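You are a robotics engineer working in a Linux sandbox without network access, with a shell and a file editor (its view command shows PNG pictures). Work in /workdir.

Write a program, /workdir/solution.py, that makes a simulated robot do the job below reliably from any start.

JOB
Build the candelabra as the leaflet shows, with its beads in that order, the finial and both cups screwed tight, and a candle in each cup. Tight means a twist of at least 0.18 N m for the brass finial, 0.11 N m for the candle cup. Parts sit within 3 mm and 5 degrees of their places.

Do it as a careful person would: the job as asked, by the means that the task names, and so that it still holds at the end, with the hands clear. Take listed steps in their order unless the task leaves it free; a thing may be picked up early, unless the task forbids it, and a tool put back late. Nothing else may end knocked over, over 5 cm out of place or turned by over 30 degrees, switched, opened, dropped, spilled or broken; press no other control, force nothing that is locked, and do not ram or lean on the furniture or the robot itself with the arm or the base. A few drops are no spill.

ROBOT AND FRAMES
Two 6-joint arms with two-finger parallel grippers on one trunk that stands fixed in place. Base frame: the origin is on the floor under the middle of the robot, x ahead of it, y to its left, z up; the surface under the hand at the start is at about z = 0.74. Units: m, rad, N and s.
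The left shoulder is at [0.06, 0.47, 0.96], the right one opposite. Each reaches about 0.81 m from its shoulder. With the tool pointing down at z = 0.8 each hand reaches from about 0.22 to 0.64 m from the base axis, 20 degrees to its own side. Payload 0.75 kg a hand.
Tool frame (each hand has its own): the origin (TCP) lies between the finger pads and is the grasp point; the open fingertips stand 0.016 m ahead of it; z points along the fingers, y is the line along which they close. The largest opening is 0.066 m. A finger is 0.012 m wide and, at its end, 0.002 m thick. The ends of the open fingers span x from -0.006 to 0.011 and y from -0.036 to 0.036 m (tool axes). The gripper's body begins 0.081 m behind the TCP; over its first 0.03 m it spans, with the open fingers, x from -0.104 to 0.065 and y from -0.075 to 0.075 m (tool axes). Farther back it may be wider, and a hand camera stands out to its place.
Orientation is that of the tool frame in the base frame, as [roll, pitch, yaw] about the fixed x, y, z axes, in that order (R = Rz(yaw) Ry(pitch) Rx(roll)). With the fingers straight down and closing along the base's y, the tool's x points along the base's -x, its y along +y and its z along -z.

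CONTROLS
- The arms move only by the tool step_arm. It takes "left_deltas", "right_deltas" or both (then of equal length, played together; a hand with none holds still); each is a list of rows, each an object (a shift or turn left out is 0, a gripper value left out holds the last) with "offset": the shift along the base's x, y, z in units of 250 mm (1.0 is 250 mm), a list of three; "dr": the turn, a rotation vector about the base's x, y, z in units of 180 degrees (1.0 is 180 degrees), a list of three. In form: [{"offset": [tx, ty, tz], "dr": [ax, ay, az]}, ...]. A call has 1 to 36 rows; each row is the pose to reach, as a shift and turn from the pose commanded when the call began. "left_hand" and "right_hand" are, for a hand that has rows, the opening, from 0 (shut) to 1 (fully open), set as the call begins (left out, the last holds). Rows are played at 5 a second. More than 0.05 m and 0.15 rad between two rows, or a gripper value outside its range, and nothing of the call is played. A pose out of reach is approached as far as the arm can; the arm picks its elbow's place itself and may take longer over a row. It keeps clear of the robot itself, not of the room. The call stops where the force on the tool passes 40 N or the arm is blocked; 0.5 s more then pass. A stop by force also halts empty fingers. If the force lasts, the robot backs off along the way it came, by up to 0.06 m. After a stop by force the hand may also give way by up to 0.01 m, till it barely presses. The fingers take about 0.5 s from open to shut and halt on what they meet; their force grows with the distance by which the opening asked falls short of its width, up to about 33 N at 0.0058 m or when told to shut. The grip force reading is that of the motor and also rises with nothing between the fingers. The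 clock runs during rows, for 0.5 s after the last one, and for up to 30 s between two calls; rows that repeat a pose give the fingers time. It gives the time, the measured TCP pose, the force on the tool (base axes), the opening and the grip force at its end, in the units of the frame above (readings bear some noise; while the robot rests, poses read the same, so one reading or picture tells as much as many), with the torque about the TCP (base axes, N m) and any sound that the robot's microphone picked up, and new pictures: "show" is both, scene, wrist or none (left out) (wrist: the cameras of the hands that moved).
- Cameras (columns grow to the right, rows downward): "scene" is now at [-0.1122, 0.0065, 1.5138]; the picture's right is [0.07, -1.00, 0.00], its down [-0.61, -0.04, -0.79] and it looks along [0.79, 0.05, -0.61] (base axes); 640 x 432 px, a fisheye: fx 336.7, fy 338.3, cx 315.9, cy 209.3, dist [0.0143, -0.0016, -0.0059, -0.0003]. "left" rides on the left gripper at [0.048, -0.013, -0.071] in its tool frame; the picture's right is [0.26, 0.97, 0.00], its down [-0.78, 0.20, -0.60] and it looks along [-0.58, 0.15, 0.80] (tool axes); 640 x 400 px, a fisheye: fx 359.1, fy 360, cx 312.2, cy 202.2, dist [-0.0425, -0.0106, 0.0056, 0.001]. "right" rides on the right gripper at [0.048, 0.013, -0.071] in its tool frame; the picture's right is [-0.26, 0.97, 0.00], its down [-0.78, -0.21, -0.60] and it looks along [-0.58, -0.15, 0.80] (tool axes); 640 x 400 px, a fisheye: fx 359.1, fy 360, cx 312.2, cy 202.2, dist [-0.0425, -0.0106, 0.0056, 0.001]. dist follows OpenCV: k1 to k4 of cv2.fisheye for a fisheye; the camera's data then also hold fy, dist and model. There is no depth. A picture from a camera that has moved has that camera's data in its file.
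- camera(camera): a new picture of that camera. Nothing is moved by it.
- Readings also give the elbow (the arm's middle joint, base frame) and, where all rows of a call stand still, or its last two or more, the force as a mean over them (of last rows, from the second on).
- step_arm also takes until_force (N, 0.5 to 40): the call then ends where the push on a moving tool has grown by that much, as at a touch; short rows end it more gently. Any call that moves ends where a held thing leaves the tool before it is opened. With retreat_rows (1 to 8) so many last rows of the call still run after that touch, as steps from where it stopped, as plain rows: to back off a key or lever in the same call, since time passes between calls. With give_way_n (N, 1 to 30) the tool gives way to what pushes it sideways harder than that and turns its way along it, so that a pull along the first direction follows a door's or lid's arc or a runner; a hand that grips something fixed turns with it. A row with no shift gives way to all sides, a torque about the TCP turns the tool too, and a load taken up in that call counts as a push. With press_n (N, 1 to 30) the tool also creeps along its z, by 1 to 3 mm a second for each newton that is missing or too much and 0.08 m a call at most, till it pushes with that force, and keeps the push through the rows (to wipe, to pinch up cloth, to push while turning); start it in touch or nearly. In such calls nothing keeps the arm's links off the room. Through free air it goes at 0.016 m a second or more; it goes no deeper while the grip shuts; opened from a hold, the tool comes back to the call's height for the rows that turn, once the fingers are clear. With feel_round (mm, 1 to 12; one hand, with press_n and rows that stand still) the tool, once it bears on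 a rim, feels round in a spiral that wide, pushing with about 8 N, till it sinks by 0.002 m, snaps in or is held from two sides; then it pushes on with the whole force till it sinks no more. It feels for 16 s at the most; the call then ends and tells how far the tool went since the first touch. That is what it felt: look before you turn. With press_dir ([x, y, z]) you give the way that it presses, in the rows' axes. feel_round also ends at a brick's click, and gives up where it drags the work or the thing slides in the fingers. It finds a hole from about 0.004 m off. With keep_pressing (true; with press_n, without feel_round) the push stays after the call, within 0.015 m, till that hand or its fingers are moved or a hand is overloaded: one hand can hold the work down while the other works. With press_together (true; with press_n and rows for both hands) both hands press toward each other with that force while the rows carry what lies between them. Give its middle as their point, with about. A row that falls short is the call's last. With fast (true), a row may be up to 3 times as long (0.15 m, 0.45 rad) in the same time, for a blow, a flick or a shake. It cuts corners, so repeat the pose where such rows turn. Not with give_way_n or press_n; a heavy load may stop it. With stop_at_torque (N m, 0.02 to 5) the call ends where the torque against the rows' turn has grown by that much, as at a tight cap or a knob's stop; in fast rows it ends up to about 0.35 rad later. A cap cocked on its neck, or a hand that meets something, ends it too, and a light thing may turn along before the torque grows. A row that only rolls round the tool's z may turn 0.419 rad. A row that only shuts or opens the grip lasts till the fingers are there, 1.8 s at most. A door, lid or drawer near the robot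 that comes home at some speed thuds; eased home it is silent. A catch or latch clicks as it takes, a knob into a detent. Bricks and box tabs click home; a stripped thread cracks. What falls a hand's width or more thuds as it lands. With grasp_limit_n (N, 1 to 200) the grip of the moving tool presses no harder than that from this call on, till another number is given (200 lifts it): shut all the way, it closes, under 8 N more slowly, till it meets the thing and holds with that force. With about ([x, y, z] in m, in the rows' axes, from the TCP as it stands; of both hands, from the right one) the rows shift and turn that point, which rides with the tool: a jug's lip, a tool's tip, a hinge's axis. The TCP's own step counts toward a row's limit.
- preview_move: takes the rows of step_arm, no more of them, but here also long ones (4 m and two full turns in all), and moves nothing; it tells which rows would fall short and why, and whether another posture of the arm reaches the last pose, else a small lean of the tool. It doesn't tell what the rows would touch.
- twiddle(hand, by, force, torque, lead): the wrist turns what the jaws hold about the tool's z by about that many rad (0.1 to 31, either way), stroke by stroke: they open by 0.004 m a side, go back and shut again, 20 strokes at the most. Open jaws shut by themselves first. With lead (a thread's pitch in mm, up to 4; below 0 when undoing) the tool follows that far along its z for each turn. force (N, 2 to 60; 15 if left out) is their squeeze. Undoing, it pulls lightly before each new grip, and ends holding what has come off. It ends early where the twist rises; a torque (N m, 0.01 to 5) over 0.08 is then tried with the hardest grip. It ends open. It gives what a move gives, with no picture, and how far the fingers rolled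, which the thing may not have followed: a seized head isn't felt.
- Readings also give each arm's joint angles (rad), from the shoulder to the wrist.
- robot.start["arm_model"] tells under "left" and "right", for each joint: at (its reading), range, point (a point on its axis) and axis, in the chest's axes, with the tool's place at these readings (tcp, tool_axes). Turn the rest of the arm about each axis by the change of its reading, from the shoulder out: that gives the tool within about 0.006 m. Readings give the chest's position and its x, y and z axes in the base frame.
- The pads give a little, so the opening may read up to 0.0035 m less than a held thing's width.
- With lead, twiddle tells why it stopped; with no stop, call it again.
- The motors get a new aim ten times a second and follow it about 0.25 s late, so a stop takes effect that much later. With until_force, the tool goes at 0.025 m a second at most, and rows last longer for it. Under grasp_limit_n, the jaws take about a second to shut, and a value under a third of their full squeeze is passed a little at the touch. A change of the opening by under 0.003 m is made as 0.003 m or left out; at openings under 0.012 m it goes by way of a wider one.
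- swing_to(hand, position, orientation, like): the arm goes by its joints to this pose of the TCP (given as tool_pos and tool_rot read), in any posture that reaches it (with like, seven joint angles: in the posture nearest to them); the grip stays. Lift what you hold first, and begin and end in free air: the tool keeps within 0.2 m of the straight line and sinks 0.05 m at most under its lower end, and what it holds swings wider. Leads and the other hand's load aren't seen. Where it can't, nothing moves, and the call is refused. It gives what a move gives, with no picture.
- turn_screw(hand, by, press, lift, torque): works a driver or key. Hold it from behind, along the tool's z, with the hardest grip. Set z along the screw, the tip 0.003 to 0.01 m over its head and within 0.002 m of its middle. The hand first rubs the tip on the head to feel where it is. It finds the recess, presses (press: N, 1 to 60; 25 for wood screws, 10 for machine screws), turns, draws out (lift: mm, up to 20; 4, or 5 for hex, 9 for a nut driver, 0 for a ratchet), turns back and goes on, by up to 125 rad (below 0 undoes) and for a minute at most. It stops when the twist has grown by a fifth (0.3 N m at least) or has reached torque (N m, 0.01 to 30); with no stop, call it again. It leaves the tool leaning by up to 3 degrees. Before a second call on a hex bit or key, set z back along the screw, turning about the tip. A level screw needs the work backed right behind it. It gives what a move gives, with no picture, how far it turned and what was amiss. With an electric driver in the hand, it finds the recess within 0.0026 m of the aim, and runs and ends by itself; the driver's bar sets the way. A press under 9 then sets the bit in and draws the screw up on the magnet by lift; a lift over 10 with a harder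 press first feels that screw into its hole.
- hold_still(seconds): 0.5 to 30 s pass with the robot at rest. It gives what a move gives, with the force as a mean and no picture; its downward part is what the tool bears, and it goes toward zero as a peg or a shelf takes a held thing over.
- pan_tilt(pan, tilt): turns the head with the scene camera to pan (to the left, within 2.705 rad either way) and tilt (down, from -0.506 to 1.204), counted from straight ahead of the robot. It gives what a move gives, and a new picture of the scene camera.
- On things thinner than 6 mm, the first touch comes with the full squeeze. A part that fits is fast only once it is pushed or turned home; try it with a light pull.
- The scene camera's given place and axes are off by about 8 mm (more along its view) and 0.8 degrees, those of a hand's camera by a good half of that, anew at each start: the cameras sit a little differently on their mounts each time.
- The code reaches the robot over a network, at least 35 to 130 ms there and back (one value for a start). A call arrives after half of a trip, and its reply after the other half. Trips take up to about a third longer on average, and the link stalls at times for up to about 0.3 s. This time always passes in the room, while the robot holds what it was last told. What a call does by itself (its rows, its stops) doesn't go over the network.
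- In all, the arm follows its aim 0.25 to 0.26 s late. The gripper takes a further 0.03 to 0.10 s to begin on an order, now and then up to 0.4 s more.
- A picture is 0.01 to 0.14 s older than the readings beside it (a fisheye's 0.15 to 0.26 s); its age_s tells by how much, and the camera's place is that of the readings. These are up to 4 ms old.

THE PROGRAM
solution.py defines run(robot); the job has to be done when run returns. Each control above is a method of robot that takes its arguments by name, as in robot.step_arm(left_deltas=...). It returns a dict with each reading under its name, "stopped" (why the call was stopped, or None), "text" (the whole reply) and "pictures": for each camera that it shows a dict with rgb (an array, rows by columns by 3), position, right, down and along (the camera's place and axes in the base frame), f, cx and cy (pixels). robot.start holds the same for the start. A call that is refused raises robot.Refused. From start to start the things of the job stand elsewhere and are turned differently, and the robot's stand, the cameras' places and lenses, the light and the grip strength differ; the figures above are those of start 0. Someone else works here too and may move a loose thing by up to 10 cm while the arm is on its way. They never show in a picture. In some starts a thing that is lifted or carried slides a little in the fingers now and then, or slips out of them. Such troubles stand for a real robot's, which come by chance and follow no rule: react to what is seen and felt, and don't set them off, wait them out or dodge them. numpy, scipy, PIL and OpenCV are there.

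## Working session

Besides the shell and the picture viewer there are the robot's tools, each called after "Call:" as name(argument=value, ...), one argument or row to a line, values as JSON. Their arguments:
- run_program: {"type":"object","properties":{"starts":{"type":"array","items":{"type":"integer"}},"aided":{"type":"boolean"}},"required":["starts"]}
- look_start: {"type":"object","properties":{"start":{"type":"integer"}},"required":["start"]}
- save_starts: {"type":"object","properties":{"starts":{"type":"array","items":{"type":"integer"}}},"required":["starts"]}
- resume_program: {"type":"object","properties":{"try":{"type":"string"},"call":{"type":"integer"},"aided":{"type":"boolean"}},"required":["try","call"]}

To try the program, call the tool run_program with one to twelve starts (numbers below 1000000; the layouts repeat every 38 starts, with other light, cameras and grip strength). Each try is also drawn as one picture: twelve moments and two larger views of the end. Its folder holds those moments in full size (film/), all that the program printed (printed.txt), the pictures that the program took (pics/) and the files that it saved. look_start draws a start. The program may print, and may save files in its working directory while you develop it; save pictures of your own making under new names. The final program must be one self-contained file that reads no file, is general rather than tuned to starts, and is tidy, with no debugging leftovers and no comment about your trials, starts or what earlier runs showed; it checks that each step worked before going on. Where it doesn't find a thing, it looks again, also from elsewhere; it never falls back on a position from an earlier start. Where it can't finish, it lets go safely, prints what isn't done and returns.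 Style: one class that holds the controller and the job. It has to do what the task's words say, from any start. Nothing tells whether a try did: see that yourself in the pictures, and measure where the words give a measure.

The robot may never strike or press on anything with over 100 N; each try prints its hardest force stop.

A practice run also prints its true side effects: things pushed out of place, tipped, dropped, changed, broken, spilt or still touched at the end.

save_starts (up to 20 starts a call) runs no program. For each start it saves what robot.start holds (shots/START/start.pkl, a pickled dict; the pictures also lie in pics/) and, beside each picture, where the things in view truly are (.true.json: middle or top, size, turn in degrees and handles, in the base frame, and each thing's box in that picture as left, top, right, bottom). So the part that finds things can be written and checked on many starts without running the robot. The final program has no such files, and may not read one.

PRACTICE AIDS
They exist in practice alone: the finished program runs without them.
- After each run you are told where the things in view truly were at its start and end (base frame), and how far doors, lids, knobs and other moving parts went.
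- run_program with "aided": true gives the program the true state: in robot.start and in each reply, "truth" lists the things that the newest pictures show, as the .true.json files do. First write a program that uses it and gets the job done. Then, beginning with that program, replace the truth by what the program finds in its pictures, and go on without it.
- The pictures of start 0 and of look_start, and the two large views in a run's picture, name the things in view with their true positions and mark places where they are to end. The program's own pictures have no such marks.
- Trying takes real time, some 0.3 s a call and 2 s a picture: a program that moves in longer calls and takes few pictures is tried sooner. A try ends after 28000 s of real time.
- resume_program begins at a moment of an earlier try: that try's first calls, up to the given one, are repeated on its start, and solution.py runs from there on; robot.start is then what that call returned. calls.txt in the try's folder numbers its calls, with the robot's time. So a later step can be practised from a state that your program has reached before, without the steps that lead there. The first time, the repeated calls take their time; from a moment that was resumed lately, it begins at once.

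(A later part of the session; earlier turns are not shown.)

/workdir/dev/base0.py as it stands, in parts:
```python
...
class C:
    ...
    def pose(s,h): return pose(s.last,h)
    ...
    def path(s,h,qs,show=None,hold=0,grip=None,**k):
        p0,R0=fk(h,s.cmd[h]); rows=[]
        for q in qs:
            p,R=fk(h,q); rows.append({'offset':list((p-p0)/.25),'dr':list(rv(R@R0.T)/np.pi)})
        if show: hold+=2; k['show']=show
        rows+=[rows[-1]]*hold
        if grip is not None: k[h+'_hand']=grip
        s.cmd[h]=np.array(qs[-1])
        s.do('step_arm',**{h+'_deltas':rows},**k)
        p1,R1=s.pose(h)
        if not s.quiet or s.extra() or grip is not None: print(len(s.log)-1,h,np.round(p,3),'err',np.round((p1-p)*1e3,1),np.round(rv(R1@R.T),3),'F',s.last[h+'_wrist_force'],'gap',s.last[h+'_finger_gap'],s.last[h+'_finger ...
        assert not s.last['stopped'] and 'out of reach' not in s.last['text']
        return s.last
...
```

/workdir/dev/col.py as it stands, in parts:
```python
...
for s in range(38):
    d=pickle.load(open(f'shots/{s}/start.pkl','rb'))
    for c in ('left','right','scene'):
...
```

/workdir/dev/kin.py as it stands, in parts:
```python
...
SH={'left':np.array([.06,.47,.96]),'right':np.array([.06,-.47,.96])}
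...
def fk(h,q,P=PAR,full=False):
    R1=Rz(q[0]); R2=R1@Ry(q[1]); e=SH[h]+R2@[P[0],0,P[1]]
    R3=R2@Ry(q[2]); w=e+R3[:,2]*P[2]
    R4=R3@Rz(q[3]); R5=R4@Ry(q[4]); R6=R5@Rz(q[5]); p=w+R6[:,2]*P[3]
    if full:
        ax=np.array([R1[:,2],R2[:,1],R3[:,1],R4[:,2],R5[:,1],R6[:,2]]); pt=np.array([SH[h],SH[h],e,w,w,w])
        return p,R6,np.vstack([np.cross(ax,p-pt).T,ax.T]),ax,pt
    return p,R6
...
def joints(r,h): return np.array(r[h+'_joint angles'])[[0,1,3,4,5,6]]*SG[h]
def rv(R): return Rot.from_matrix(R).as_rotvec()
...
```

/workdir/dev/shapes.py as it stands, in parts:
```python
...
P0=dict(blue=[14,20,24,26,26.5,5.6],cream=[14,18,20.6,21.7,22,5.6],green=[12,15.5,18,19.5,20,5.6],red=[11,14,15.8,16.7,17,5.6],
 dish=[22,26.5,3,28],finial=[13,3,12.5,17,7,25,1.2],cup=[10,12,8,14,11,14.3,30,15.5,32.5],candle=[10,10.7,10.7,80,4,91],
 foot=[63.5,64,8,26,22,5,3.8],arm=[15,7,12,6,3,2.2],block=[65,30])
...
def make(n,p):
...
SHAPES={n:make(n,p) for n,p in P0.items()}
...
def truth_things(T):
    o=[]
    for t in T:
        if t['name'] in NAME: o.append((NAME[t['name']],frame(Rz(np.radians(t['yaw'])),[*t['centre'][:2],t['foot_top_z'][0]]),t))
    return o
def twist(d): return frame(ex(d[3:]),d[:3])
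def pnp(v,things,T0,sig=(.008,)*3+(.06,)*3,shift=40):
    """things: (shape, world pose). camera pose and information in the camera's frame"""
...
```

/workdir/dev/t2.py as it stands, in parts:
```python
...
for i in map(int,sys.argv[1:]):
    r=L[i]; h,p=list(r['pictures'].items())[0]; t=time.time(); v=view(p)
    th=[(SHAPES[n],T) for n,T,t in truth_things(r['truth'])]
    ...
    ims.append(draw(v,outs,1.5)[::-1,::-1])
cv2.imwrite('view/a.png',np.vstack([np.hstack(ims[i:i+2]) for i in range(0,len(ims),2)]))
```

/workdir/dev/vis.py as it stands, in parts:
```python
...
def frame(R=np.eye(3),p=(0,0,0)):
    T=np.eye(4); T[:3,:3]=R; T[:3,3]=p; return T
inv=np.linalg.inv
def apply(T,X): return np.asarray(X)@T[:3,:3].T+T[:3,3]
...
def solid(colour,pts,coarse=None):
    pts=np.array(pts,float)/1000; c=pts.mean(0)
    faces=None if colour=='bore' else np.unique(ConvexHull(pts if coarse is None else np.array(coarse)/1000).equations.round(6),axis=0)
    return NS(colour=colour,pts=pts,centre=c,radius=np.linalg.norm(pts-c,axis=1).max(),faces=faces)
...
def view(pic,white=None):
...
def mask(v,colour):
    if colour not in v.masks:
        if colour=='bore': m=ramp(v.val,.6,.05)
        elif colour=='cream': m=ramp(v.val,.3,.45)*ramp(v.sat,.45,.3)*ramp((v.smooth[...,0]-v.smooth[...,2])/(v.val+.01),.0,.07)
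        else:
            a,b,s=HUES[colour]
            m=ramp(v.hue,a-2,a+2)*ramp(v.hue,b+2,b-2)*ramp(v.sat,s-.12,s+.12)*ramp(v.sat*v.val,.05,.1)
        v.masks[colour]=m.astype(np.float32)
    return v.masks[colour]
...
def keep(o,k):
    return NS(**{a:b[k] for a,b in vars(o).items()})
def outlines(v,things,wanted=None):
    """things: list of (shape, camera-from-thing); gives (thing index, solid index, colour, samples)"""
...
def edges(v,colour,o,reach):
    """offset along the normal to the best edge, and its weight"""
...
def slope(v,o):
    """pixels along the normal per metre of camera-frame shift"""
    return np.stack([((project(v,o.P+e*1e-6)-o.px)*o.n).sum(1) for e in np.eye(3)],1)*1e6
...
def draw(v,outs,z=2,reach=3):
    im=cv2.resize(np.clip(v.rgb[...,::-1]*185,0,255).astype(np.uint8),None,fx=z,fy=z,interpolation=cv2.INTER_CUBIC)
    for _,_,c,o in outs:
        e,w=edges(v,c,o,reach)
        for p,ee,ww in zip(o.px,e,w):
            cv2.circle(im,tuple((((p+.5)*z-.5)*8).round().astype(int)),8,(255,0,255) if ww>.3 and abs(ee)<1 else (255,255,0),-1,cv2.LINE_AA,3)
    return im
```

Call:
run_program(
  starts=[3,5,13,20,26],
  aided=true,
)

```text
start 3: the program crashed; ended at 216 s after 125 calls; force stops 0; side effects: none; picture: runs/007_start3/film.png
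truly, at the start (base frame, m): candelabra foot middle [0.473, -0.018, 0.818], turned -92.0 degrees; blue clay bead middle [0.387, 0.187, 0.755], turned 137.0 degrees; cream clay bead middle [0.328, 0.094, 0.748], turned -117.0 degrees; green clay bead middle [0.304, 0.194, 0.759], turned -41.0 degrees; candelabra arm middle [0.483, 0.403, 0.75], turned -171.0 degrees; red clay bead middle [0.278, 0.29, 0.752], turned 68.0 degrees; drip dish middle [0.402, -0.194, 0.746], turned -8.0 degrees; beeswax candle middle [0.49, -0.16, 0.795], turned -72.0 degrees; drip dish middle [0.324, -0.285, 0.746], turned 15.0 degrees; beeswax candle middle [0.511, -0.227, 0.795], turned -72.0 degrees; brass finial middle [0.254, 0.036, 0.756], turned -77.0 degrees; candle cup middle [0.329, -0.06, 0.757], turned 152.0 degrees; candle cup middle [0.522, 0.145, 0.757], turned -138.0 degrees; candle block middle [0.501, -0.194, 0.753], turned -72.0 degrees
truly, at the end (base frame, m): candelabra foot middle [0.473, -0.018, 0.818], turned -92.0 degrees; blue clay bead middle [0.387, 0.187, 0.755], turned 137.0 degrees; cream clay bead middle [0.328, 0.094, 0.748], turned -117.0 degrees; green clay bead middle [0.304, 0.194, 0.759], turned -41.0 degrees; candelabra arm middle [0.483, 0.403, 0.75], turned -171.0 degrees; red clay bead middle [0.278, 0.29, 0.752], turned 68.0 degrees; drip dish middle [0.402, -0.194, 0.746], turned -8.0 degrees; beeswax candle middle [0.49, -0.16, 0.795], turned -72.0 degrees; drip dish middle [0.324, -0.285, 0.746], turned 15.0 degrees; beeswax candle middle [0.511, -0.227, 0.795], turned -72.0 degrees; brass finial middle [0.254, 0.036, 0.756], turned -77.0 degrees; candle cup middle [0.329, -0.06, 0.757], turned 152.0 degrees; candle cup middle [0.522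, 0.145, 0.757], turned -138.0 degrees; arm rest middle [0.495, 0.29, 0.747], turned -90.0 degrees; candle block middle [0.501, -0.194, 0.753], turned -72.0 degrees
sync 0.8 [-0.0016  0.0038  0.0019  0.0015 -0.0032 -0.0013] []
sync 4.9 [ 0.001   0.0022  0.0015 -0.0004 -0.0015  0.001 ] []
Traceback (most recent call last):
  File "solution.py", line 73, in run
    try: job(c,robot)
         ~~~^^^^^^^^^
  File "solution.py", line 92, in job
    c.go(h,up,R,joint=True)
    ~~~~^^^^^^^^^^^^^^^^^^^
  File "solution.py", line 64, in go
    return s.path(h,qs,**k)
           ~~~~~~^^^^^^^^^^
  File "solution.py", line 51, in path
    s.do('step_arm',**{h+'_deltas':rows},**k)
    ~~~~^^^^^^^^^^^^^^^^^^^^^^^^^^^^^^^^^^^^^
  File "solution.py", line 38, in do
    s.last=getattr(s.r,name)(**k); s.last['cmd']=dict(s.cmd); s.log.append(s.last); return s.last
           ~~~~~~~~~~~~~~~~~^^^^^
Refused: row 1 steps farther than a row can; nothing moved

start 5: the program crashed; ended at 11 s after 8 calls; force stops 0; side effects: none; picture: runs/007_start5/film.png
truly, at the start (base frame, m): candelabra foot middle [0.46, 0.05, 0.818], turned -90.0 degrees; blue clay bead middle [0.421, 0.211, 0.755], turned -36.0 degrees; cream clay bead middle [0.435, 0.306, 0.748], turned -161.0 degrees; green clay bead middle [0.289, 0.11, 0.759], turned 20.0 degrees; candelabra arm middle [0.58, 0.101, 0.75], turned -73.0 degrees; red clay bead middle [0.306, 0.207, 0.752], turned 48.0 degrees; drip dish middle [0.324, -0.053, 0.746], turned 163.0 degrees; beeswax candle middle [0.572, -0.169, 0.795], turned -77.0 degrees; drip dish middle [0.466, -0.255, 0.746], turned 35.0 degrees; beeswax candle middle [0.588, -0.237, 0.795], turned -77.0 degrees; brass finial middle [0.492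, 0.174, 0.756], turned -61.0 degrees; candle cup middle [0.464, -0.066, 0.757], turned -32.0 degrees; candle cup middle [0.527, -0.064, 0.757], turned 44.0 degrees; candle block middle [0.58, -0.203, 0.753], turned -77.0 degrees; arm rest middle [0.545, 0.29, 0.747], turned -90.0 degrees
truly, at the end (base frame, m): candelabra foot middle [0.46, 0.05, 0.818], turned -90.0 degrees; blue clay bead middle [0.421, 0.211, 0.755], turned -36.0 degrees; cream clay bead middle [0.435, 0.306, 0.748], turned -161.0 degrees; green clay bead middle [0.289, 0.11, 0.759], turned 20.0 degrees; candelabra arm middle [0.58, 0.101, 0.75], turned -73.0 degrees; red clay bead middle [0.306, 0.207, 0.752], turned 48.0 degrees; drip dish middle [0.324, -0.053, 0.746], turned 163.0 degrees; beeswax candle middle [0.572, -0.169, 0.795], turned -77.0 degrees; drip dish middle [0.466, -0.255, 0.746], turned 35.0 degrees; beeswax candle middle [0.588, -0.237, 0.795], turned -77.0 degrees; brass finial middle [0.492, 0.174, 0.756], turned -61.0 degrees; candle cup middle [0.464, -0.066, 0.757], turned -32.0 degrees; candle cup middle [0.527, -0.064, 0.757], turned 44.0 degrees
sync 0.8 [-0.0008  0.0024  0.0015  0.0011 -0.0009  0.0003] []
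sync 4.3 [ 0.0007  0.0037 -0.0004 -0.0017  0.0005  0.0009] []
Traceback (most recent call last):
  File "solution.py", line 73, in run
    try: job(c,robot)
         ~~~^^^^^^^^^
  File "solution.py", line 92, in job
    c.go(h,up,R,joint=True)
    ~~~~^^^^^^^^^^^^^^^^^^^
  File "solution.py", line 64, in go
    return s.path(h,qs,**k)
           ~~~~~~^^^^^^^^^^
  File "solution.py", line 51, in path
    s.do('step_arm',**{h+'_deltas':rows},**k)
    ~~~~^^^^^^^^^^^^^^^^^^^^^^^^^^^^^^^^^^^^^
  File "solution.py", line 38, in do
    s.last=getattr(s.r,name)(**k); s.last['cmd']=dict(s.cmd); s.log.append(s.last); return s.last
           ~~~~~~~~~~~~~~~~~^^^^^
Refused: row 16 steps farther than a row can; nothing moved

start 13: the program crashed; ended at 125 s after 75 calls; force stops 0; side effects: none; picture: runs/007_start13/film.png
truly, at the start (base frame, m): candelabra foot middle [0.421, 0.073, 0.818], turned -54.0 degrees; blue clay bead middle [0.259, 0.467, 0.755], turned -84.0 degrees; cream clay bead middle [0.311, 0.224, 0.748], turned -178.0 degrees; green clay bead middle [0.494, 0.215, 0.759], turned -60.0 degrees; candelabra arm middle [0.378, 0.439, 0.75], turned -101.0 degrees; red clay bead middle [0.505, 0.315, 0.752], turned -90.0 degrees; drip dish middle [0.273, -0.118, 0.746], turned 121.0 degrees; beeswax candle middle [0.462, -0.193, 0.795], turned -104.0 degrees; drip dish middle [0.272, -0.028, 0.746], turned 177.0 degrees; beeswax candle middle [0.445, -0.261, 0.795], turned -104.0 degrees; brass finial middle [0.497, -0.064, 0.756], turned 116.0 degrees; candle cup middle [0.272, 0.12, 0.757], turned -49.0 degrees; candle cup middle [0.336, -0.24, 0.757], turned -8.0 degrees; candle block middle [0.454, -0.227, 0.753], turned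 -104.0 degrees; arm rest middle [0.404, 0.318, 0.747], turned -92.0 degrees; leaflet middle [0.678, 0.01, 0.873], turned -102.0 degrees
truly, at the end (base frame, m): candelabra foot middle [0.421, 0.073, 0.818], turned -54.0 degrees; blue clay bead middle [0.259, 0.467, 0.755], turned -84.0 degrees; cream clay bead middle [0.311, 0.224, 0.748], turned -178.0 degrees; green clay bead middle [0.494, 0.215, 0.759], turned -60.0 degrees; candelabra arm middle [0.378, 0.439, 0.75], turned -101.0 degrees; red clay bead middle [0.505, 0.315, 0.752], turned -90.0 degrees; drip dish middle [0.273, -0.118, 0.746], turned 121.0 degrees; beeswax candle middle [0.462, -0.193, 0.795], turned -104.0 degrees; drip dish middle [0.272, -0.028, 0.746], turned 177.0 degrees; beeswax candle middle [0.445, -0.261, 0.795], turned -104.0 degrees; brass finial middle [0.497, -0.064, 0.756], turned 116.0 degrees; candle cup middle [0.272, 0.12, 0.757], turned -49.0 degrees; candle cup middle [0.336, -0.24, 0.757], turned -8.0 degrees; leaflet middle [0.678, 0.01, 0.873], turned -102.0 degrees; arm rest middle [0.404, 0.318, 0.747], turned -92.0 degrees; candle block middle [0.454, -0.227, 0.753], turned -104.0 degrees
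sync 0.8 [ 0.0005  0.0005  0.002   0.0005 -0.0016  0.0006] []
sync 4.6 [-0.0005  0.002   0.0026  0.0009 -0.0025 -0.0005] []
Traceback (most recent call last):
  File "solution.py", line 73, in run
    try: job(c,robot)
         ~~~^^^^^^^^^
  File "solution.py", line 92, in job
    c.go(h,up,R,joint=True)
    ~~~~^^^^^^^^^^^^^^^^^^^
  File "solution.py", line 64, in go
    return s.path(h,qs,**k)
           ~~~~~~^^^^^^^^^^
  File "solution.py", line 51, in path
    s.do('step_arm',**{h+'_deltas':rows},**k)
    ~~~~^^^^^^^^^^^^^^^^^^^^^^^^^^^^^^^^^^^^^
  File "solution.py", line 38, in do
    s.last=getattr(s.r,name)(**k); s.last['cmd']=dict(s.cmd); s.log.append(s.last); return s.last
           ~~~~~~~~~~~~~~~~~^^^^^
Refused: row 1 steps farther than a row can; nothing moved

start 20: the program crashed; ended at 55 s after 33 calls; force stops 0; side effects: none; picture: runs/007_start20/film.png
truly, at the start (base frame, m): candelabra foot middle [0.383, 0.012, 0.818], turned 86.0 degrees; blue clay bead middle [0.398, 0.214, 0.755], turned -98.0 degrees; cream clay bead middle [0.276, 0.195, 0.748], turned -73.0 degrees; green clay bead middle [0.423, 0.36, 0.759], turned -177.0 degrees; candelabra arm middle [0.539, 0.323, 0.764], turned 86.0 degrees; red clay bead middle [0.485, 0.159, 0.752], turned 147.0 degrees; drip dish middle [0.264, 0.069, 0.746], turned -5.0 degrees; beeswax candle middle [0.525, -0.059, 0.795], turned -89.0 degrees; drip dish middle [0.493, -0.285, 0.746], turned -169.0 degrees; beeswax candle middle [0.527, -0.129, 0.795], turned -89.0 degrees; brass finial middle [0.246, -0.062, 0.756], turned 178.0 degrees; candle cup middle [0.411, -0.099, 0.757], turned 6.0 degrees; candle cup middle [0.312, -0.145, 0.757], turned 135.0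 degrees; arm rest middle [0.545, 0.29, 0.747], turned -94.0 degrees; leaflet middle [0.679, -0.024, 0.873], turned -89.0 degrees; candle block middle [0.526, -0.094, 0.753], turned -89.0 degrees
truly, at the end (base frame, m): candelabra foot middle [0.383, 0.012, 0.818], turned 86.0 degrees; blue clay bead middle [0.398, 0.214, 0.755], turned -98.0 degrees; cream clay bead middle [0.276, 0.195, 0.748], turned -73.0 degrees; green clay bead middle [0.423, 0.36, 0.759], turned -177.0 degrees; candelabra arm middle [0.539, 0.323, 0.764], turned 86.0 degrees; red clay bead middle [0.485, 0.159, 0.752], turned 147.0 degrees; drip dish middle [0.264, 0.069, 0.746], turned -5.0 degrees; beeswax candle middle [0.525, -0.059, 0.795], turned -89.0 degrees; drip dish middle [0.493, -0.285, 0.746], turned -169.0 degrees; beeswax candle middle [0.527, -0.129, 0.795], turned -89.0 degrees; brass finial middle [0.246, -0.062, 0.756], turned 178.0 degrees; candle cup middle [0.411, -0.099, 0.757], turned 6.0 degrees; candle cup middle [0.312, -0.145, 0.757], turned 135.0 degrees; arm rest middle [0.545, 0.29, 0.747], turned -94.0 degrees
sync 0.8 [-0.0004  0.0041  0.0009  0.0016  0.0004 -0.0006] []
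sync 4.3 [-0.0006  0.0035 -0.0024  0.0003  0.0026 -0.0015] []
Traceback (most recent call last):
  File "solution.py", line 73, in run
    try: job(c,robot)
         ~~~^^^^^^^^^
  File "solution.py", line 92, in job
    c.go(h,up,R,joint=True)
    ~~~~^^^^^^^^^^^^^^^^^^^
  File "solution.py", line 64, in go
    return s.path(h,qs,**k)
           ~~~~~~^^^^^^^^^^
  File "solution.py", line 51, in path
    s.do('step_arm',**{h+'_deltas':rows},**k)
    ~~~~^^^^^^^^^^^^^^^^^^^^^^^^^^^^^^^^^^^^^
  File "solution.py", line 38, in do
    s.last=getattr(s.r,name)(**k); s.last['cmd']=dict(s.cmd); s.log.append(s.last); return s.last
           ~~~~~~~~~~~~~~~~~^^^^^
Refused: row 1 steps farther than a row can; nothing moved

start 26: the program crashed; ended at 175 s after 101 calls; force stops 0; side effects: none; picture: runs/007_start26/film.png
truly, at the start (base frame, m): candelabra foot middle [0.481, -0.073, 0.818], turned 76.0 degrees; blue clay bead middle [0.358, 0.098, 0.755], turned 25.0 degrees; cream clay bead middle [0.54, 0.258, 0.748], turned 40.0 degrees; green clay bead middle [0.334, 0.203, 0.759], turned -135.0 degrees; candelabra arm middle [0.502, 0.22, 0.76], turned -98.0 degrees; red clay bead middle [0.393, 0.336, 0.752], turned 106.0 degrees; drip dish middle [0.284, -0.176, 0.746], turned -138.0 degrees; beeswax candle middle [0.42, -0.216, 0.795], turned -113.0 degrees; drip dish middle [0.343, 0.001, 0.746], turned -13.0 degrees; beeswax candle middle [0.393, -0.281, 0.795], turned -113.0 degrees; brass finial middle [0.344, -0.067, 0.756], turned 43.0 degrees; candle cup middle [0.51, -0.201, 0.757], turned 6.0 degrees; candle cup middle [0.46, 0.036, 0.757], turned 90.0 degrees; candle block middle [0.406, -0.248, 0.753], turned -113.0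 degrees; arm rest middle [0.472, 0.21, 0.747], turned -74.0 degrees
truly, at the end (base frame, m): candelabra foot middle [0.481, -0.073, 0.818], turned 76.0 degrees; blue clay bead middle [0.358, 0.098, 0.755], turned 25.0 degrees; cream clay bead middle [0.54, 0.258, 0.748], turned 40.0 degrees; green clay bead middle [0.334, 0.203, 0.759], turned -135.0 degrees; candelabra arm middle [0.502, 0.22, 0.76], turned -98.0 degrees; red clay bead middle [0.393, 0.336, 0.752], turned 106.0 degrees; drip dish middle [0.284, -0.176, 0.746], turned -138.0 degrees; beeswax candle middle [0.42, -0.216, 0.795], turned -113.0 degrees; drip dish middle [0.343, 0.001, 0.746], turned -13.0 degrees; beeswax candle middle [0.393, -0.281, 0.795], turned -113.0 degrees; brass finial middle [0.344, -0.067, 0.756], turned 43.0 degrees; candle cup middle [0.51, -0.201, 0.757], turned 6.0 degrees; candle cup middle [0.46, 0.036, 0.757], turned 90.0 degrees; arm rest middle [0.472, 0.21, 0.747], turned -74.0 degrees; leaflet middle [0.689, -0.039, 0.873], turned -90.0 degrees; candle block middle [0.406, -0.248, 0.753], turned -113.0 degrees
sync 0.8 [ 0.0007  0.0027  0.0014 -0.0013 -0.0023 -0.0004] []
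sync 4.9 [ 0.0004  0.0022 -0.0022 -0.0013  0.0015  0.0002] []
Traceback (most recent call last):
  File "solution.py", line 73, in run
    try: job(c,robot)
         ~~~^^^^^^^^^
  File "solution.py", line 95, in job
    c.go(h,home[h],ori(h,home[h]),joint=True)
    ~~~~^^^^^^^^^^^^^^^^^^^^^^^^^^^^^^^^^^^^^
  File "solution.py", line 64, in go
    return s.path(h,qs,**k)
           ~~~~~~^^^^^^^^^^
  File "solution.py", line 51, in path
    s.do('step_arm',**{h+'_deltas':rows},**k)
    ~~~~^^^^^^^^^^^^^^^^^^^^^^^^^^^^^^^^^^^^^
  File "solution.py", line 38, in do
    s.last=getattr(s.r,name)(**k); s.last['cmd']=dict(s.cmd); s.log.append(s.last); return s.last
           ~~~~~~~~~~~~~~~~~^^^^^
Refused: row 1 steps farther than a row can; nothing moved
```

```bash
cd /workdir && cat > dev/ba.py <<'E'
import sys; sys.path.insert(0,'dev')
from shapes import *
import pickle,time,glob,collections
np.set_printoptions(precision=2,suppress=True,linewidth=170)
pics=[]; objs={}; idx={}; sig=[]
def alloc(k,s):
    if k not in idx: idx[k]=np.arange(len(sig),len(sig)+len(s)); sig.extend(s)
    return idx[k]
for n,p in P0.items(): alloc(n,[1.0]*len(p))
for n in ('blue','cream','green','red'): sig[idx[n][4]]=.15
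for n,j in (('dish',3),('finial',0),('cup',7),('foot',1),('arm',0),('arm',2)): sig[idx[n][j]]=.1
for run in sys.argv[1:]:
    L=pickle.load(open(f'runs/{run}/log.pkl','rb')); st=run.split('_')[1]
    for i,r in enumerate(L):
        for h,p in r.get('pictures',{}).items():
            if h=='scene' and i>10: continue
            if run.startswith('006') and (i>275 and i%4>1): continue
            ks=[]
            for n,T,t in truth_things(r['truth']):
                if t['tilt']>25: continue
                k=(st,n,*t['centre']); free=t['tilt']>0 or T[2,3]>0.7405+(n=='candle')*.006
                if k not in objs: objs[k]=[T,T.copy(),free]; alloc(k,[.002]*3+[.15,.15,.1] if free else [.0003,.0003,.0001,1e-4,1e-4,.006])
                ks.append(k)
            v=view(p); res=pnp(v,[(SHAPES[k[1]],objs[k][0]) for k in ks],v.T) if ks else None
            if res is None or res[2]<0.15: continue
            alloc((run,i,h),[.006]*3+[.04]*3); alloc((st,h),[.01,3,3,.01,.003,.5])
            pics.append(NS(key=(run,i,h),cam=(st,h),p=p,ks=ks,T=res[0],T0=v.T,r={k:x for k,x in r.items() if k not in('pictures','text','truth')},prev=[joints(x,h) for x in L[max(i-6,0):i]] if h!='scene' else None))
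N=len(sig); sig=np.array(sig); x=np.zeros(N); print(len(pics),N)
for it,reach in enumerate((8,5,4,3,2,2,2)):
    P={n:np.array(P0[n])+x[idx[n]] for n in P0}; S={n:make(n,P[n]) for n in P}
    dS={n:[np.stack([(m[b].pts-S[n][b].pts)/.01 for m in M],-1) for M in [[make(n,P[n]+e*.01) for e in np.eye(len(P[n]))]] for b in range(len(S[n]))] for n in P}
    A=np.diag(1/sig**2); B=-x/sig**2; st=collections.defaultdict(list)
    for c in pics:
        v=view(c.p); u=x[idx[c.cam]]; v.f=v.f*(1+u[0])*[1,1+u[4]]; v.c=v.c+u[1:3]; v.k=v.k+[u[3],0,0,0]; c.A=np.zeros((6,6))
        for a,b,col,o in outlines(v,[(S[k[1]],inv(c.T)@objs[k][0]) for k in c.ks]):
            k=c.ks[a]; U=inv(c.T)@objs[k][0]; e,w=edges(v,col,o,reach); e=e-u[5]; g=slope(v,o); go=g@U[:3,:3]; Po=apply(inv(U),o.P)
            D=dS[k[1]][b]; dP=D[o.i0]*(1-o.t[...,None])+D[o.i1]*o.t[...,None]; rad=((o.px-v.c)*o.n).sum(1); th2=(((o.px-v.c)/v.f)**2).sum(1)
            J=np.c_[-g,-np.cross(o.P,g),go,np.cross(Po,go),np.einsum('ni,nij->nj',go,dP),rad,o.n,rad*th2,(o.px-v.c)[:,1]*o.n[:,1],np.ones(len(e))]
            st[k[1],b]+=list(e[w>.5]); w=w/(1+(e/(reach/2))**2)**2/2; I=np.r_[idx[c.key],idx[k],idx[k[1]],idx[c.cam]]
            M=J.T@(J*w[:,None]); A[np.ix_(I,I)]+=M; B[I]+=J.T@(w*e)
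            if not objs[k][2]: c.A+=M[:6,:6]
    d=np.linalg.solve(A,B); x+=d
    for c in pics: c.T=c.T@twist(d[idx[c.key]])
    for k,o in objs.items(): o[0]=o[0]@twist(d[idx[k]])
    print(it,np.median(abs(np.concatenate(list(st.values())))))
for k,e in sorted(st.items()): print(k,len(e),round(np.median(e),2),round(np.median(np.abs(e)),2),end='; ')
print()
for n in P0: print(n,np.array(P0[n])+x[idx[n]])
for k in sorted({c.cam for c in pics}): print(k,sum(c.cam==k for c in pics),x[idx[k]]*[100,1,1,100,100,1])
json.dump({n:list(np.round(np.array(P0[n])+x[idx[n]],2)) for n in P0},open('dev/shape_new.json','w'))
for c in pics: del c.p
pickle.dump(pics,open('dev/ba.pkl','wb'))
E
time python3 dev/ba.py 004_start2 006_start2 007_start3 007_start13 007_start20 007_start26
```

```text
Traceback (most recent call last):
  File "/workdir/dev/ba.py", line 27, in <module>
    pics.append(NS(key=(run,i,h),cam=(st,h),p=p,ks=ks,T=res[0],T0=v.T,r={k:x for k,x in r.items() if k not in('pictures','text','truth')},prev=[joints(x,h) for x in L[max(i-6,0):i]] if h!='scene' else None))
                                                                                                                                                ~~~~~~^^^^^
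  File "/workdir/dev/kin.py", line 25, in joints
    def joints(r,h): return np.array(r[h+'_joint angles'])[[0,1,3,4,5,6]]*SG[h]
                                     ~^^^^^^^^^^^^^^^^^^^
KeyError: 'left_joint angles'

real	0m3.128s
user	0m3.068s
sys	0m0.232s
```

```bash
cd /workdir && python3 - <<'E'
import pickle
L=pickle.load(open('runs/006_start2/log.pkl','rb'))
print(L[9].keys(),L[9]['text'])
E
sed -i "s/^    for i,r in enumerate(L):/    for i in range(1,len(L)): L[i]={**L[i-1],'pictures':{},**L[i]}\n&/" dev/ba.py; time python3 dev/ba.py 004_start2 006_start2 007_start3 007_start13 007_start20 007_start26
```

```text
dict_keys(['stopped', 'text', 'taken', 'truth', 'pictures', 'cmd']) taken
201 2063
0 0.5510930605232716
1 0.3052405244392973
2 0.27368188947606187
3 0.25893684956804836
4 0.24610213119227076
5 0.24146918242222226
6 0.23948668661490752
('arm', 0) 1553 0.01 0.24; ('arm', 1) 1160 -0.04 0.2; ('arm', 2) 2746 0.05 0.21; ('arm', 3) 179 0.03 0.27; ('arm', 4) 1161 -0.01 0.21; ('arm', 5) 2217 0.02 0.21; ('arm', 6) 213 0.11 0.4; ('block', 0) 5564 0.02 0.17; ('blue', 0) 5965 0.01 0.21; ('blue', 1) 1737 0.13 0.64; ('candle', 0) 5264 0.06 0.22; ('cream', 0) 3190 0.02 0.37; ('cream', 1) 1280 -0.01 0.4; ('cup', 0) 1588 0.03 0.2; ('cup', 1) 1747 -0.03 0.21; ('cup', 2) 2352 -0.03 0.19; ('dish', 0) 8812 -0.02 0.21; ('finial', 0) 382 -0.33 0.46; ('finial', 1) 1339 0.03 0.27; ('foot', 0) 13344 -0.05 0.29; ('foot', 1) 8071 -0.02 0.23; ('green', 0) 4195 -0.01 0.23; ('green', 1) 1476 0.2 0.61; ('red', 0) 4192 0.02 0.2; ('red', 1) 1702 0.26 0.64; 
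blue [13.69 20.5  23.85 25.79 26.35  5.94]
cream [14.   18.58 20.7  21.82 22.25  5.53]
green [13.74 16.24 18.09 19.05 19.44  5.88]
red [12.39 14.64 15.65 16.22 16.5   5.84]
dish [23.25 25.76  3.62 28.01]
finial [12.74  3.   12.94 16.67  7.15 25.27  1.86]
cup [11.16 11.99  8.01 14.34 10.42 14.22 30.05 15.45 33.34]
candle [ 9.73 11.02 10.75 87.71  4.59 97.52]
foot [62.53 62.5  10.78 25.52 25.69  4.8   2.22]
arm [14.96  7.35 11.93  5.93  2.9   2.06]
block [65.08 30.09]
('start13', 'left') 20 [-0.31  1.26 -1.52  0.08 -0.15 -0.42]
('start13', 'right') 1 [-0.02  1.06 -1.86 -0.19 -0.17 -0.29]
('start13', 'scene') 4 [ 0.14 -0.05  0.35 -0.13  0.05 -0.16]
('start2', 'left') 44 [-0.04  1.4  -0.77  0.03 -0.12 -0.47]
('start2', 'right') 44 [ 0.06 -0.25  0.27 -0.03 -0.05 -0.28]
('start2', 'scene') 4 [ 0.03  0.29  0.24 -0.1   0.13 -0.14]
('start20', 'left') 8 [ 0.2   1.83 -0.69 -0.12 -0.1  -0.27]
('start20', 'right') 1 [-0.   -0.06 -0.89 -0.18  0.06 -0.26]
('start20', 'scene') 4 [ 0.22  0.01  0.74 -0.14  0.02 -0.18]
('start26', 'left') 27 [-0.13  1.59 -2.64  0.01 -0.4  -0.4 ]
('start26', 'right') 1 [ 0.23  1.    1.29 -0.1  -0.23 -0.37]
('start26', 'scene') 4 [-0.04  0.05 -0.1  -0.28  0.26 -0.18]
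('start3', 'left') 27 [-0.01  0.01 -1.02  0.   -0.29 -0.35]
('start3', 'right') 8 [-0.14  0.25 -1.47 -0.1  -0.26 -0.47]
('start3', 'scene') 4 [-0.02 -0.46 -0.39 -0.13 -0.   -0.23]
real	1m2.656s
user	1m2.470s
sys	0m1.061s
```

```bash
cd /workdir && cp dev/shape_new.json dev/shape.json && cat > dev/err.py <<'E'
import sys; sys.path.insert(0,'dev')
from shapes import *
import pickle
np.set_printoptions(precision=1,suppress=True,linewidth=190)
pics=pickle.load(open('dev/ba.pkl','rb'))
def feats(c):
    h=c.cam[1]; p,R=pose(c.r,h); q=joints(c.r,h); _,_,_,ax,pt=fk(h,q,full=True); Rc=c.T0[:3,:3]; pc=c.T0[:3,3]
    J=np.vstack([Rc.T@np.cross(ax,pc-pt).T,Rc.T@ax.T])
    ms=[(0.8,(pt[1]+pt[2])/2,2),(0.9,(pt[2]+pt[3])/2,3),(0.8,pt[3]+R[:,2]*.08,6)]
    tau=sum(np.array([ax[j]@np.cross(x-pt[j],[0,0,-9.8*m])*(j<n) for j in range(6)]) for m,x,n in ms)
    dq=q-c.prev[-1] if c.prev else q*0
    for a in c.prev[::-1]: dq=np.where(abs(dq)<.004,q-a,dq)
    return dict(mount=(np.eye(6),[.003]*3+[.008]*3),off=(J,[.03]*6),grav=(J*tau,[.01]*6),back=(J*np.tanh(dq/.01),[.01]*6),gain=(J*(q-[0,.3,1.5,0,1.2,0]),[.02]*6),
      base=(np.block([[Rc.T,Rc.T@np.cross(np.eye(3),pc-SH[h]).T],[np.zeros((3,3)),Rc.T]]),[.003]*3+[.005]*3)),q,tau
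if __name__=='__main__':
  for cam in sorted({c.cam for c in pics}):
    cs=[c for c in pics if c.cam==cam and cam[1]!='scene']
    if len(cs)<8: continue
    F=[feats(c)[0] for c in cs]; Y=[np.r_[(D:=inv(c.T0)@c.T)[:3,3],rv(D[:3,:3])] for c in cs]
    Cv=[inv(c.A+np.eye(6)) for c in cs]; good=np.array([np.sqrt(np.diag(C)[3:].max())<.002 for C in Cv]); print(cam,len(cs),good.sum())
    for use in (['mount'],['mount','off'],['mount','off','grav'],['mount','off','grav','back'],['mount','off','grav','gain'],['mount','off','grav','base'],['mount','off','grav','back','gain','base']):
        J=[np.hstack([f[u][0] for u in use]) for f in F]; s=np.concatenate([F[0][u][1] for u in use]); W=[inv(C+np.diag([.0005]*3+[.002]*3)**2) for C in Cv]; w=np.ones(len(J))
        for _ in range(4):
            x=np.linalg.solve(np.diag(1/s**2)+sum(k*j.T@a@j for j,a,k in zip(J,W,w)),sum(k*j.T@a@y for j,a,y,k in zip(J,W,Y,w)))
            E=np.array([y-j@x for j,y in zip(J,Y)]); w=1/(1+np.array([e@a@e for e,a in zip(E,W)])/30)
        print('  ',use[-1],len(use),np.sqrt((E[good]**2).mean(0))*1e3,'|',*([x[i:i+6]*1e3 for i in range(0,len(x),6)] if len(use)==3 else [x[-6:]*1e3]))
E
python3 dev/err.py
```

```text
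('start13', 'left') 20 5
   mount 1 [ 2.3  1.   3.9 41.1 22.5 19.5] | [ -1.   -6.8   0.8 -39.7  14.2   0.2]
   off 2 [2.  1.5 0.8 3.9 1.6 2.8] | [  4.8 -13.7  15.7 -31.2 -39.3  13.3]
   grav 3 [2.  1.3 1.1 3.9 2.9 2.1] | [-0.3 -7.3 -0.2 -2.9  7.   5.8] [  4.3 -27.8  21.7 -30.4 -39.   11.6] [ 0.   2.1 -1.6  3.8 -9.8  0. ]
   back 4 [2.  1.4 0.9 4.9 2.2 1.6] | [ 0.7  1.5 -0.8 -1.4  1.1  1. ]
   gain 4 [1.2 1.4 0.5 3.9 2.4 2.7] | [11.8 34.6 -4.  -2.3 -5.9  2.3]
   base 4 [0.4 0.5 0.2 2.  1.1 1.2] | [-7.4  1.6 -1.2 -1.7  6.9  0.3]
   base 6 [0.4 0.5 0.2 2.  1.2 1.2] | [-7.3  1.5 -1.5 -2.1  6.8  0.3]
('start2', 'left') 44 22
   mount 1 [0.8 0.8 0.6 7.9 8.3 3.2] | [  0.9  -2.2  -2.7  -4.2  -9.  -25.3]
   off 2 [0.6 0.5 0.3 1.8 0.9 1.3] | [  4.1  -8.7   7.7 -21.3 -12.5  -2.1]
   grav 3 [0.6 0.4 0.3 1.4 1.  1.2] | [ 1.9 -3.  -1.5  2.9 -2.2 -1.8] [  4.1 -13.   12.8 -21.2  -9.   -2.4] [ 0.   0.9 -2.7  0.5  1.2 -0. ]
   back 4 [0.6 0.4 0.2 1.4 1.  1.3] | [ 0.2  0.2 -0.1 -0.1 -0.1  0.6]
   gain 4 [0.7 0.4 0.3 1.1 1.  1.4] | [ 3.5  7.9 -5.8  0.   0.6  0.4]
   base 4 [0.4 0.3 0.3 1.3 0.6 1. ] | [-3.  -0.9 -1.9  2.4  4.3  0.2]
   base 6 [0.3 0.3 0.2 1.1 0.7 0.9] | [-3.2 -0.8 -0.8  2.9  5.   0.2]
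('start2', 'right') 44 16
   mount 1 [1.  0.2 0.6 2.7 9.1 3.9] | [-1.4  3.   0.6 18.   4.9 37.8]
   off 2 [0.9 0.4 0.6 1.4 1.5 1.5] | [-14.7  -2.8   2.5  39.6   7.4  -4.7]
   grav 3 [0.9 0.4 0.5 1.5 1.5 1.5] | [ 0.2  2.7  1.7  2.8 -3.8 -0.7] [-14.8   0.1  -2.1  39.4   6.7  -4.6] [ 0.  -0.3  1.3  1.1 -1.5 -0. ]
   back 4 [0.8 0.4 0.4 1.7 1.6 1.4] | [-1.2  1.  -0.1  0.   0.4  0.3]
   gain 4 [0.4 0.3 0.4 1.6 2.1 1.6] | [-5.  20.1  2.8 -4.3  7.4 -0.8]
   base 4 [0.3 0.4 0.3 1.5 1.3 1.3] | [ 2.7  0.1 -3.3  0.1  2.6 -0.4]
   base 6 [0.3 0.4 0.3 1.4 1.3 1.3] | [ 2.5  0.1 -2.3 -0.2  2.7 -0.4]
('start20', 'left') 8 1
   mount 1 [1.  0.3 0.9 8.6 8.4 2.4] | [ -4.    3.5   1.1 -14.2  15.9 -30.6]
   off 2 [1.6 0.5 0.2 0.3 3.7 0.8] | [  1.7  -1.9   2.5  -8.4 -12.6 -27.6]
   grav 3 [1.6 0.5 0.4 0.7 3.6 1. ] | [-1.7  3.9  0.6 -8.9  3.5  0.6] [  1.8  -8.7   6.6  -8.3 -12.6 -27.8] [ 0.   1.2 -1.2  2.9  2.9 -0. ]
   back 4 [1.5 0.3 0.4 1.2 3.1 1.5] | [ 1.3  0.1 -0.8 -0.9 -0.5 -1. ]
   gain 4 [1.  0.4 0.3 1.4 4.5 0.5] | [ 9.   4.2 -1.3 -2.4  0.6  1.2]
   base 4 [0.6 0.2 0.2 0.7 1.8 0. ] | [-3.5  1.8  0.4  0.4 -3.5  0. ]
   base 6 [0.5 0.1 0.  1.  2.4 0.6] | [-2.8  1.   0.2 -1.1 -3.6  0.1]
('start26', 'left') 27 12
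   mount 1 [1.4 1.  2.3 9.5 8.8 7.3] | [ -0.6  -3.8 -10.  -19.1  -7.2  -3. ]
   off 2 [0.7 0.7 0.5 2.8 1.3 1.6] | [ -4.7  -5.7   7.6  -9.9 -20.6   3.4]
   grav 3 [0.8 0.6 0.5 2.6 1.5 1.4] | [ 1.9 -4.5 -9.8 -5.2  1.5  0.9] [ -5.  -12.3  16.2  -9.3 -19.4   2.8] [ 0.   0.8 -2.6  1.3 -9.5  0. ]
   back 4 [0.8 0.6 0.5 2.4 1.4 1.6] | [ 0.6 -0.2 -0.1  0.5  0.2  0.9]
   gain 4 [0.6 0.5 0.5 2.3 1.2 1.6] | [ 4.  -3.1  2.7  1.6  2.5  1.3]
   base 4 [0.4 0.4 0.2 1.8 1.2 0.9] | [-4.6  0.3 -0.7  2.   3.1  0. ]
   base 6 [0.4 0.4 0.2 1.6 1.2 1. ] | [-4.7  0.5 -1.   1.8  3.1  0. ]
('start3', 'left') 27 16
   mount 1 [ 1.9  2.3  2.  14.1 14.6 11.6] | [ -2.5  -0.7  -0.6 -16.   22.6  10.1]
   off 2 [0.9 0.9 1.  1.5 1.6 2.4] | [-18.2  -1.   14.7  28.4 -41.8 -36.8]
   grav 3 [0.7 0.6 0.8 2.5 1.6 2. ] | [ 0.7  0.5 -2.6  1.1  1.8 -2.9] [-18.2 -13.7  25.3  28.9 -39.7 -37.6] [ 0.   1.4 -3.1  5.2 -3.1  0. ]
   back 4 [0.7 0.6 0.8 2.5 1.7 2.2] | [0.3 0.2 0.  0.8 0.4 0.5]
   gain 4 [0.8 0.8 0.7 2.5 1.9 2.1] | [  4.6 -10.5   5.7  -1.8   1.3   0.6]
   base 4 [0.2 0.3 0.3 1.6 1.  1.1] | [-6.1 -1.1  1.6  3.6 -4.6 -0.2]
   base 6 [0.3 0.3 0.3 1.4 0.9 0.9] | [-6.5 -0.7  1.4  3.7 -4.7 -0.2]
('start3', 'right') 8 3
   mount 1 [0.8 0.6 0.8 3.2 6.3 8.4] | [ -3.7   1.   -5.3 -10.7   0.9  21.8]
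   off 2 [0.7 0.5 0.8 1.9 1.5 3.3] | [  6.2   1.3   7.6 -13.7 -20.2  25.2]
   grav 3 [0.6 0.3 0.6 0.7 1.  2.6] | [-4.1  1.7 -5.1  5.6  4.8  7.5] [  5.  -20.7  19.  -12.8 -19.4  24. ] [ 0.   1.8 -1.7  1.6  9.5  0. ]
   back 4 [0.6 0.3 0.6 0.5 1.8 1.1] | [ 0.1 -0.4  0.4 -1.6  1.2  2.3]
   gain 4 [0.4 0.4 0.6 1.  1.8 1.3] | [  0.4   9.3  -2.3 -10.2 -10.8   4.1]
   base 4 [0.3 0.1 0.2 0.8 0.7 1.5] | [-1.1 -1.   1.4 -3.1 -6.6  0.1]
   base 6 [0.2 0.2 0.4 0.5 1.  0.5] | [-1.1 -0.5  1.6 -2.9 -4.7  0.1]
```

```bash
cd /workdir && sed -i "s/^        if colour=='bore': m=ramp(v.val,.6,.05)/&\n        elif colour=='black': m=v.dark/" dev/vis.py && cat > dev/fing.py <<'E'
import sys; sys.path.insert(0,'dev')
from shapes import *
import pickle
np.set_printoptions(precision=2,suppress=True,linewidth=170)
def finger(p,s):
    # tip z, tip x-, tip x+, tip thickness, root x-, root x+, root thickness, root inner y, tip inner y
    return [solid('black',[(x,s*y,p[0]) for x in p[1:3] for y in (p[8],p[3])]+[(x,s*y,-30) for x in p[4:6] for y in (p[7],p[6])])]
P=np.array([16,-6,6,2,-14,16,20,0,0.]); Pi=P.copy(); ps=np.array([.2,.5,.5,1,5,5,8,1,.5])
pics=[]
def add(st,r):
    for h,p in r['pictures'].items():
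        if h!='scene':
            v=view(p); pics.append(NS(p=p,k=(st,h),gap=r[h+'_finger_gap'],M=inv(frame(*pose(r,h)[::-1]))@v.T))
for s in range(38): add(s,pickle.load(open(f'shots/{s}/start.pkl','rb')))
L=pickle.load(open('runs/006_start2/log.pkl','rb'))
for i in range(16,270,30): add(2,L[i])
keys=sorted({c.k for c in pics}); X={k:np.zeros(6) for k in keys}; n=len(P); N=n+6*len(keys); ms=np.array([.003]*3+[.006]*3)
for it,reach in enumerate((40,30,20,14,10,6,4,3,2,2)):
    A=np.diag(1/np.r_[ps,np.tile(ms,len(keys))]**2); B=-A@np.r_[P-Pi,np.concatenate([X[k] for k in keys])]; E=[]; ims=[]
    S={s:finger(P,s) for s in(-1,1)}; dS={s:np.stack([(finger(P+e*.01,s)[0].pts-S[s][0].pts)/.01 for e in np.eye(n)],-1) for s in S}
    for ci,c in enumerate(pics):
        v=view(c.p); T=c.M@twist(X[c.k]); I=np.r_[:n,n+6*keys.index(c.k)+np.arange(6)]; outs=[]
        for s in S:
            U=inv(T)@frame(p=(0,s*c.gap/2,0)); o=outlines(v,[(S[s],U)])[0][3]; o=keep(o,apply(inv(U),o.P)[:,2]>-.02); outs.append((0,0,'black',o))
            e,w=edges(v,'black',o,reach); e+=.4; g=slope(v,o); dP=dS[s][o.i0]*(1-o.t[...,None])+dS[s][o.i1]*o.t[...,None]
            J=np.c_[np.einsum('ni,nij->nj',g@U[:3,:3],dP),-g,-np.cross(o.P,g)]; E+=list(e[w>.5]); w=w/(1+(e/(reach/2))**2)**2/(2+reach**2/4)
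            A[np.ix_(I,I)]+=J.T@(J*w[:,None]); B[I]+=J.T@(w*e)
        if reach==2 and ci in(0,53,76,78): ims.append(draw(v,outs,1)[::-1,::-1])
    d=np.linalg.solve(A,B); P+=d[:n]
    for i,k in enumerate(keys): X[k]+=d[n+6*i:n+6*i+6]
    print(P,np.median(np.abs(E)))
for h in SH:
    Z=np.array([X[k] for k in keys if k[1]==h])*1e3; print(h,Z.mean(0),Z.std(0))
    M=np.array([c.M for c in pics if c.k[1]==h]); print(np.round(M.mean(0)[:3],5).tolist(),rv(M.mean(0)[:3,:3]).round(4).tolist(),M.std(0)[:3,3]*1e3)
for k in ((2,'left'),(2,'right'),(3,'left'),(13,'left'),(26,'left')): print(k,X[k]*1e3)
cv2.imwrite('view/a.png',np.vstack([np.hstack(ims[i:i+2]) for i in range(0,4,2)]))
E
time python3 dev/fing.py; sed -i "s/if len(use)==3 else/if use[-1]=='base' else/" dev/err.py; python3 dev/err.py | grep -E "^\(|base 4"
```

```text
[ 16.09  -5.06   6.68   2.93 -15.88  16.47  21.95   2.72   0.55] 9.306741988658905
[ 16.15  -4.34   6.71   2.42 -17.38  16.24  21.88   3.51   0.26] 1.4824935629963876
[ 16.19  -3.91   6.64   2.19 -18.55  15.89  22.34   3.96   0.09] 0.7971776485443115
[ 16.21  -3.68   6.6    2.08 -19.21  15.77  22.43   4.21  -0.01] 0.5173003509640693
[ 16.25  -3.59   6.57   1.99 -19.55  15.74  22.34   4.33  -0.04] 0.3510058239102364
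[ 16.27  -3.55   6.55   1.95 -19.68  15.73  22.27   4.37  -0.05] 0.24988190829753876
[ 16.28  -3.53   6.55   1.92 -19.66  15.8   22.     4.34  -0.05] 0.18381614089012144
[ 16.27  -3.51   6.56   1.87 -19.58  15.92  21.61   4.29  -0.07] 0.16372206658124921
[ 16.23  -3.44   6.61   1.77 -19.43  16.03  21.25   4.18  -0.14] 0.15388602204620838
[ 16.2   -3.4    6.64   1.7  -19.32  16.09  21.08   4.1   -0.18] 0.14741885103285313
left [-0.4   1.66 -0.73 -0.75  0.36 -0.4 ] [2.53 2.69 4.18 3.21 2.29 5.16]
[[0.25593, -0.77563, -0.57698, 0.0482], [0.96669, 0.20553, 0.15251, -0.01268], [0.00029, -0.59679, 0.80239, -0.07066]] [-0.5437, -0.4189, 1.2642] [0.78 0.67 0.38]
right [ 0.65  1.38  1.42 -0.2   0.62  1.79] [2.5  2.4  5.85 2.74 2.19 3.95]
[[-0.25597, -0.77579, -0.57673, 0.04811], [0.96668, -0.20525, -0.15296, 0.0127], [0.00029, -0.59667, 0.80248, -0.07149]] [-0.4479, -0.5825, 1.7591] [0.84 1.04 0.28]
(2, 'left') [ 1.18 -0.7  -0.12  4.47 -2.7   0.63]
(2, 'right') [ 1.78  2.5   3.39  1.88  7.22 -5.69]
(3, 'left') [ 1.38  1.4  -0.23  0.01  0.35 -6.93]
(13, 'left') [ 0.16 -3.71  2.54 -1.5   1.33  4.6 ]
(26, 'left') [ 0.97 -2.47 -8.65 -4.7  -0.9   3.43]
('start13', 'left') 20 5
   base 4 [0.4 0.5 0.2 2.  1.1 1.2] | [-0.  -4.9  0.6 -1.5  8.2  7.6] [ 10.2  -6.1   0.1 -28.5 -33.2  16.6] [ 0.   0.1 -1.7 -5.3 -4.   0. ] [-7.4  1.6 -1.2 -1.7  6.9  0.3]
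('start2', 'left') 44 22
   base 4 [0.4 0.3 0.3 1.3 0.6 1. ] | [ 2.4 -1.8 -3.3  3.8 -1.4 -2.3] [  8.7 -10.7   2.3 -19.4  -7.9   2.8] [ 0.   0.6 -1.5 -0.5 -1.5  0. ] [-3.  -0.9 -1.9  2.4  4.3  0.2]
('start2', 'right') 44 16
   base 4 [0.3 0.4 0.3 1.5 1.3 1.3] | [ 2.2  1.9  0.2  0.5 -2.8 -2.5] [-15.2 -11.8   3.5  38.2  15.   -3.3] [ 0.   0.4 -0.6 -0.1 -1.5  0. ] [ 2.7  0.1 -3.3  0.1  2.6 -0.4]
('start20', 'left') 8 1
   base 4 [0.6 0.2 0.2 0.7 1.8 0. ] | [-2.   4.1  1.5 -7.1  2.9  0.5] [  1.5   6.9  -5.9  -8.4 -11.9 -28.6] [ 0.   0.2 -0.7  0.8  0.8  0. ] [-3.5  1.8  0.4  0.4 -3.5  0. ]
('start26', 'left') 27 12
   base 4 [0.4 0.4 0.2 1.8 1.2 0.9] | [  2.2  -3.2 -10.5  -3.9   0.9   0.3] [  1.2  -2.3  -2.3  -9.  -17.6   9. ] [ 0.   0.2 -0.8 -7.5 -6.2  0. ] [-4.6  0.3 -0.7  2.   3.1  0. ]
('start3', 'left') 27 16
   base 4 [0.2 0.3 0.3 1.6 1.  1.1] | [ 1.7 -0.2 -2.1  1.2 -2.3 -4.8] [ -7.3   4.7   6.5  26.2 -37.9 -27.4] [ 0.   0.1 -1.2 -2.4  1.6  0. ] [-6.1 -1.1  1.6  3.6 -4.6 -0.2]
('start3', 'right') 8 3
   base 4 [0.3 0.1 0.2 0.8 0.7 1.5] | [-3.9  1.4 -4.4  6.7  6.3  8.3] [  2.8  -8.2  13.3  -7.5 -19.   20.8] [ 0.   0.7 -1.3  1.6  4.8  0. ] [-1.1 -1.   1.4 -3.1 -6.6  0.1]
real	0m10.288s
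user	0m9.942s
sys	0m0.793s
```

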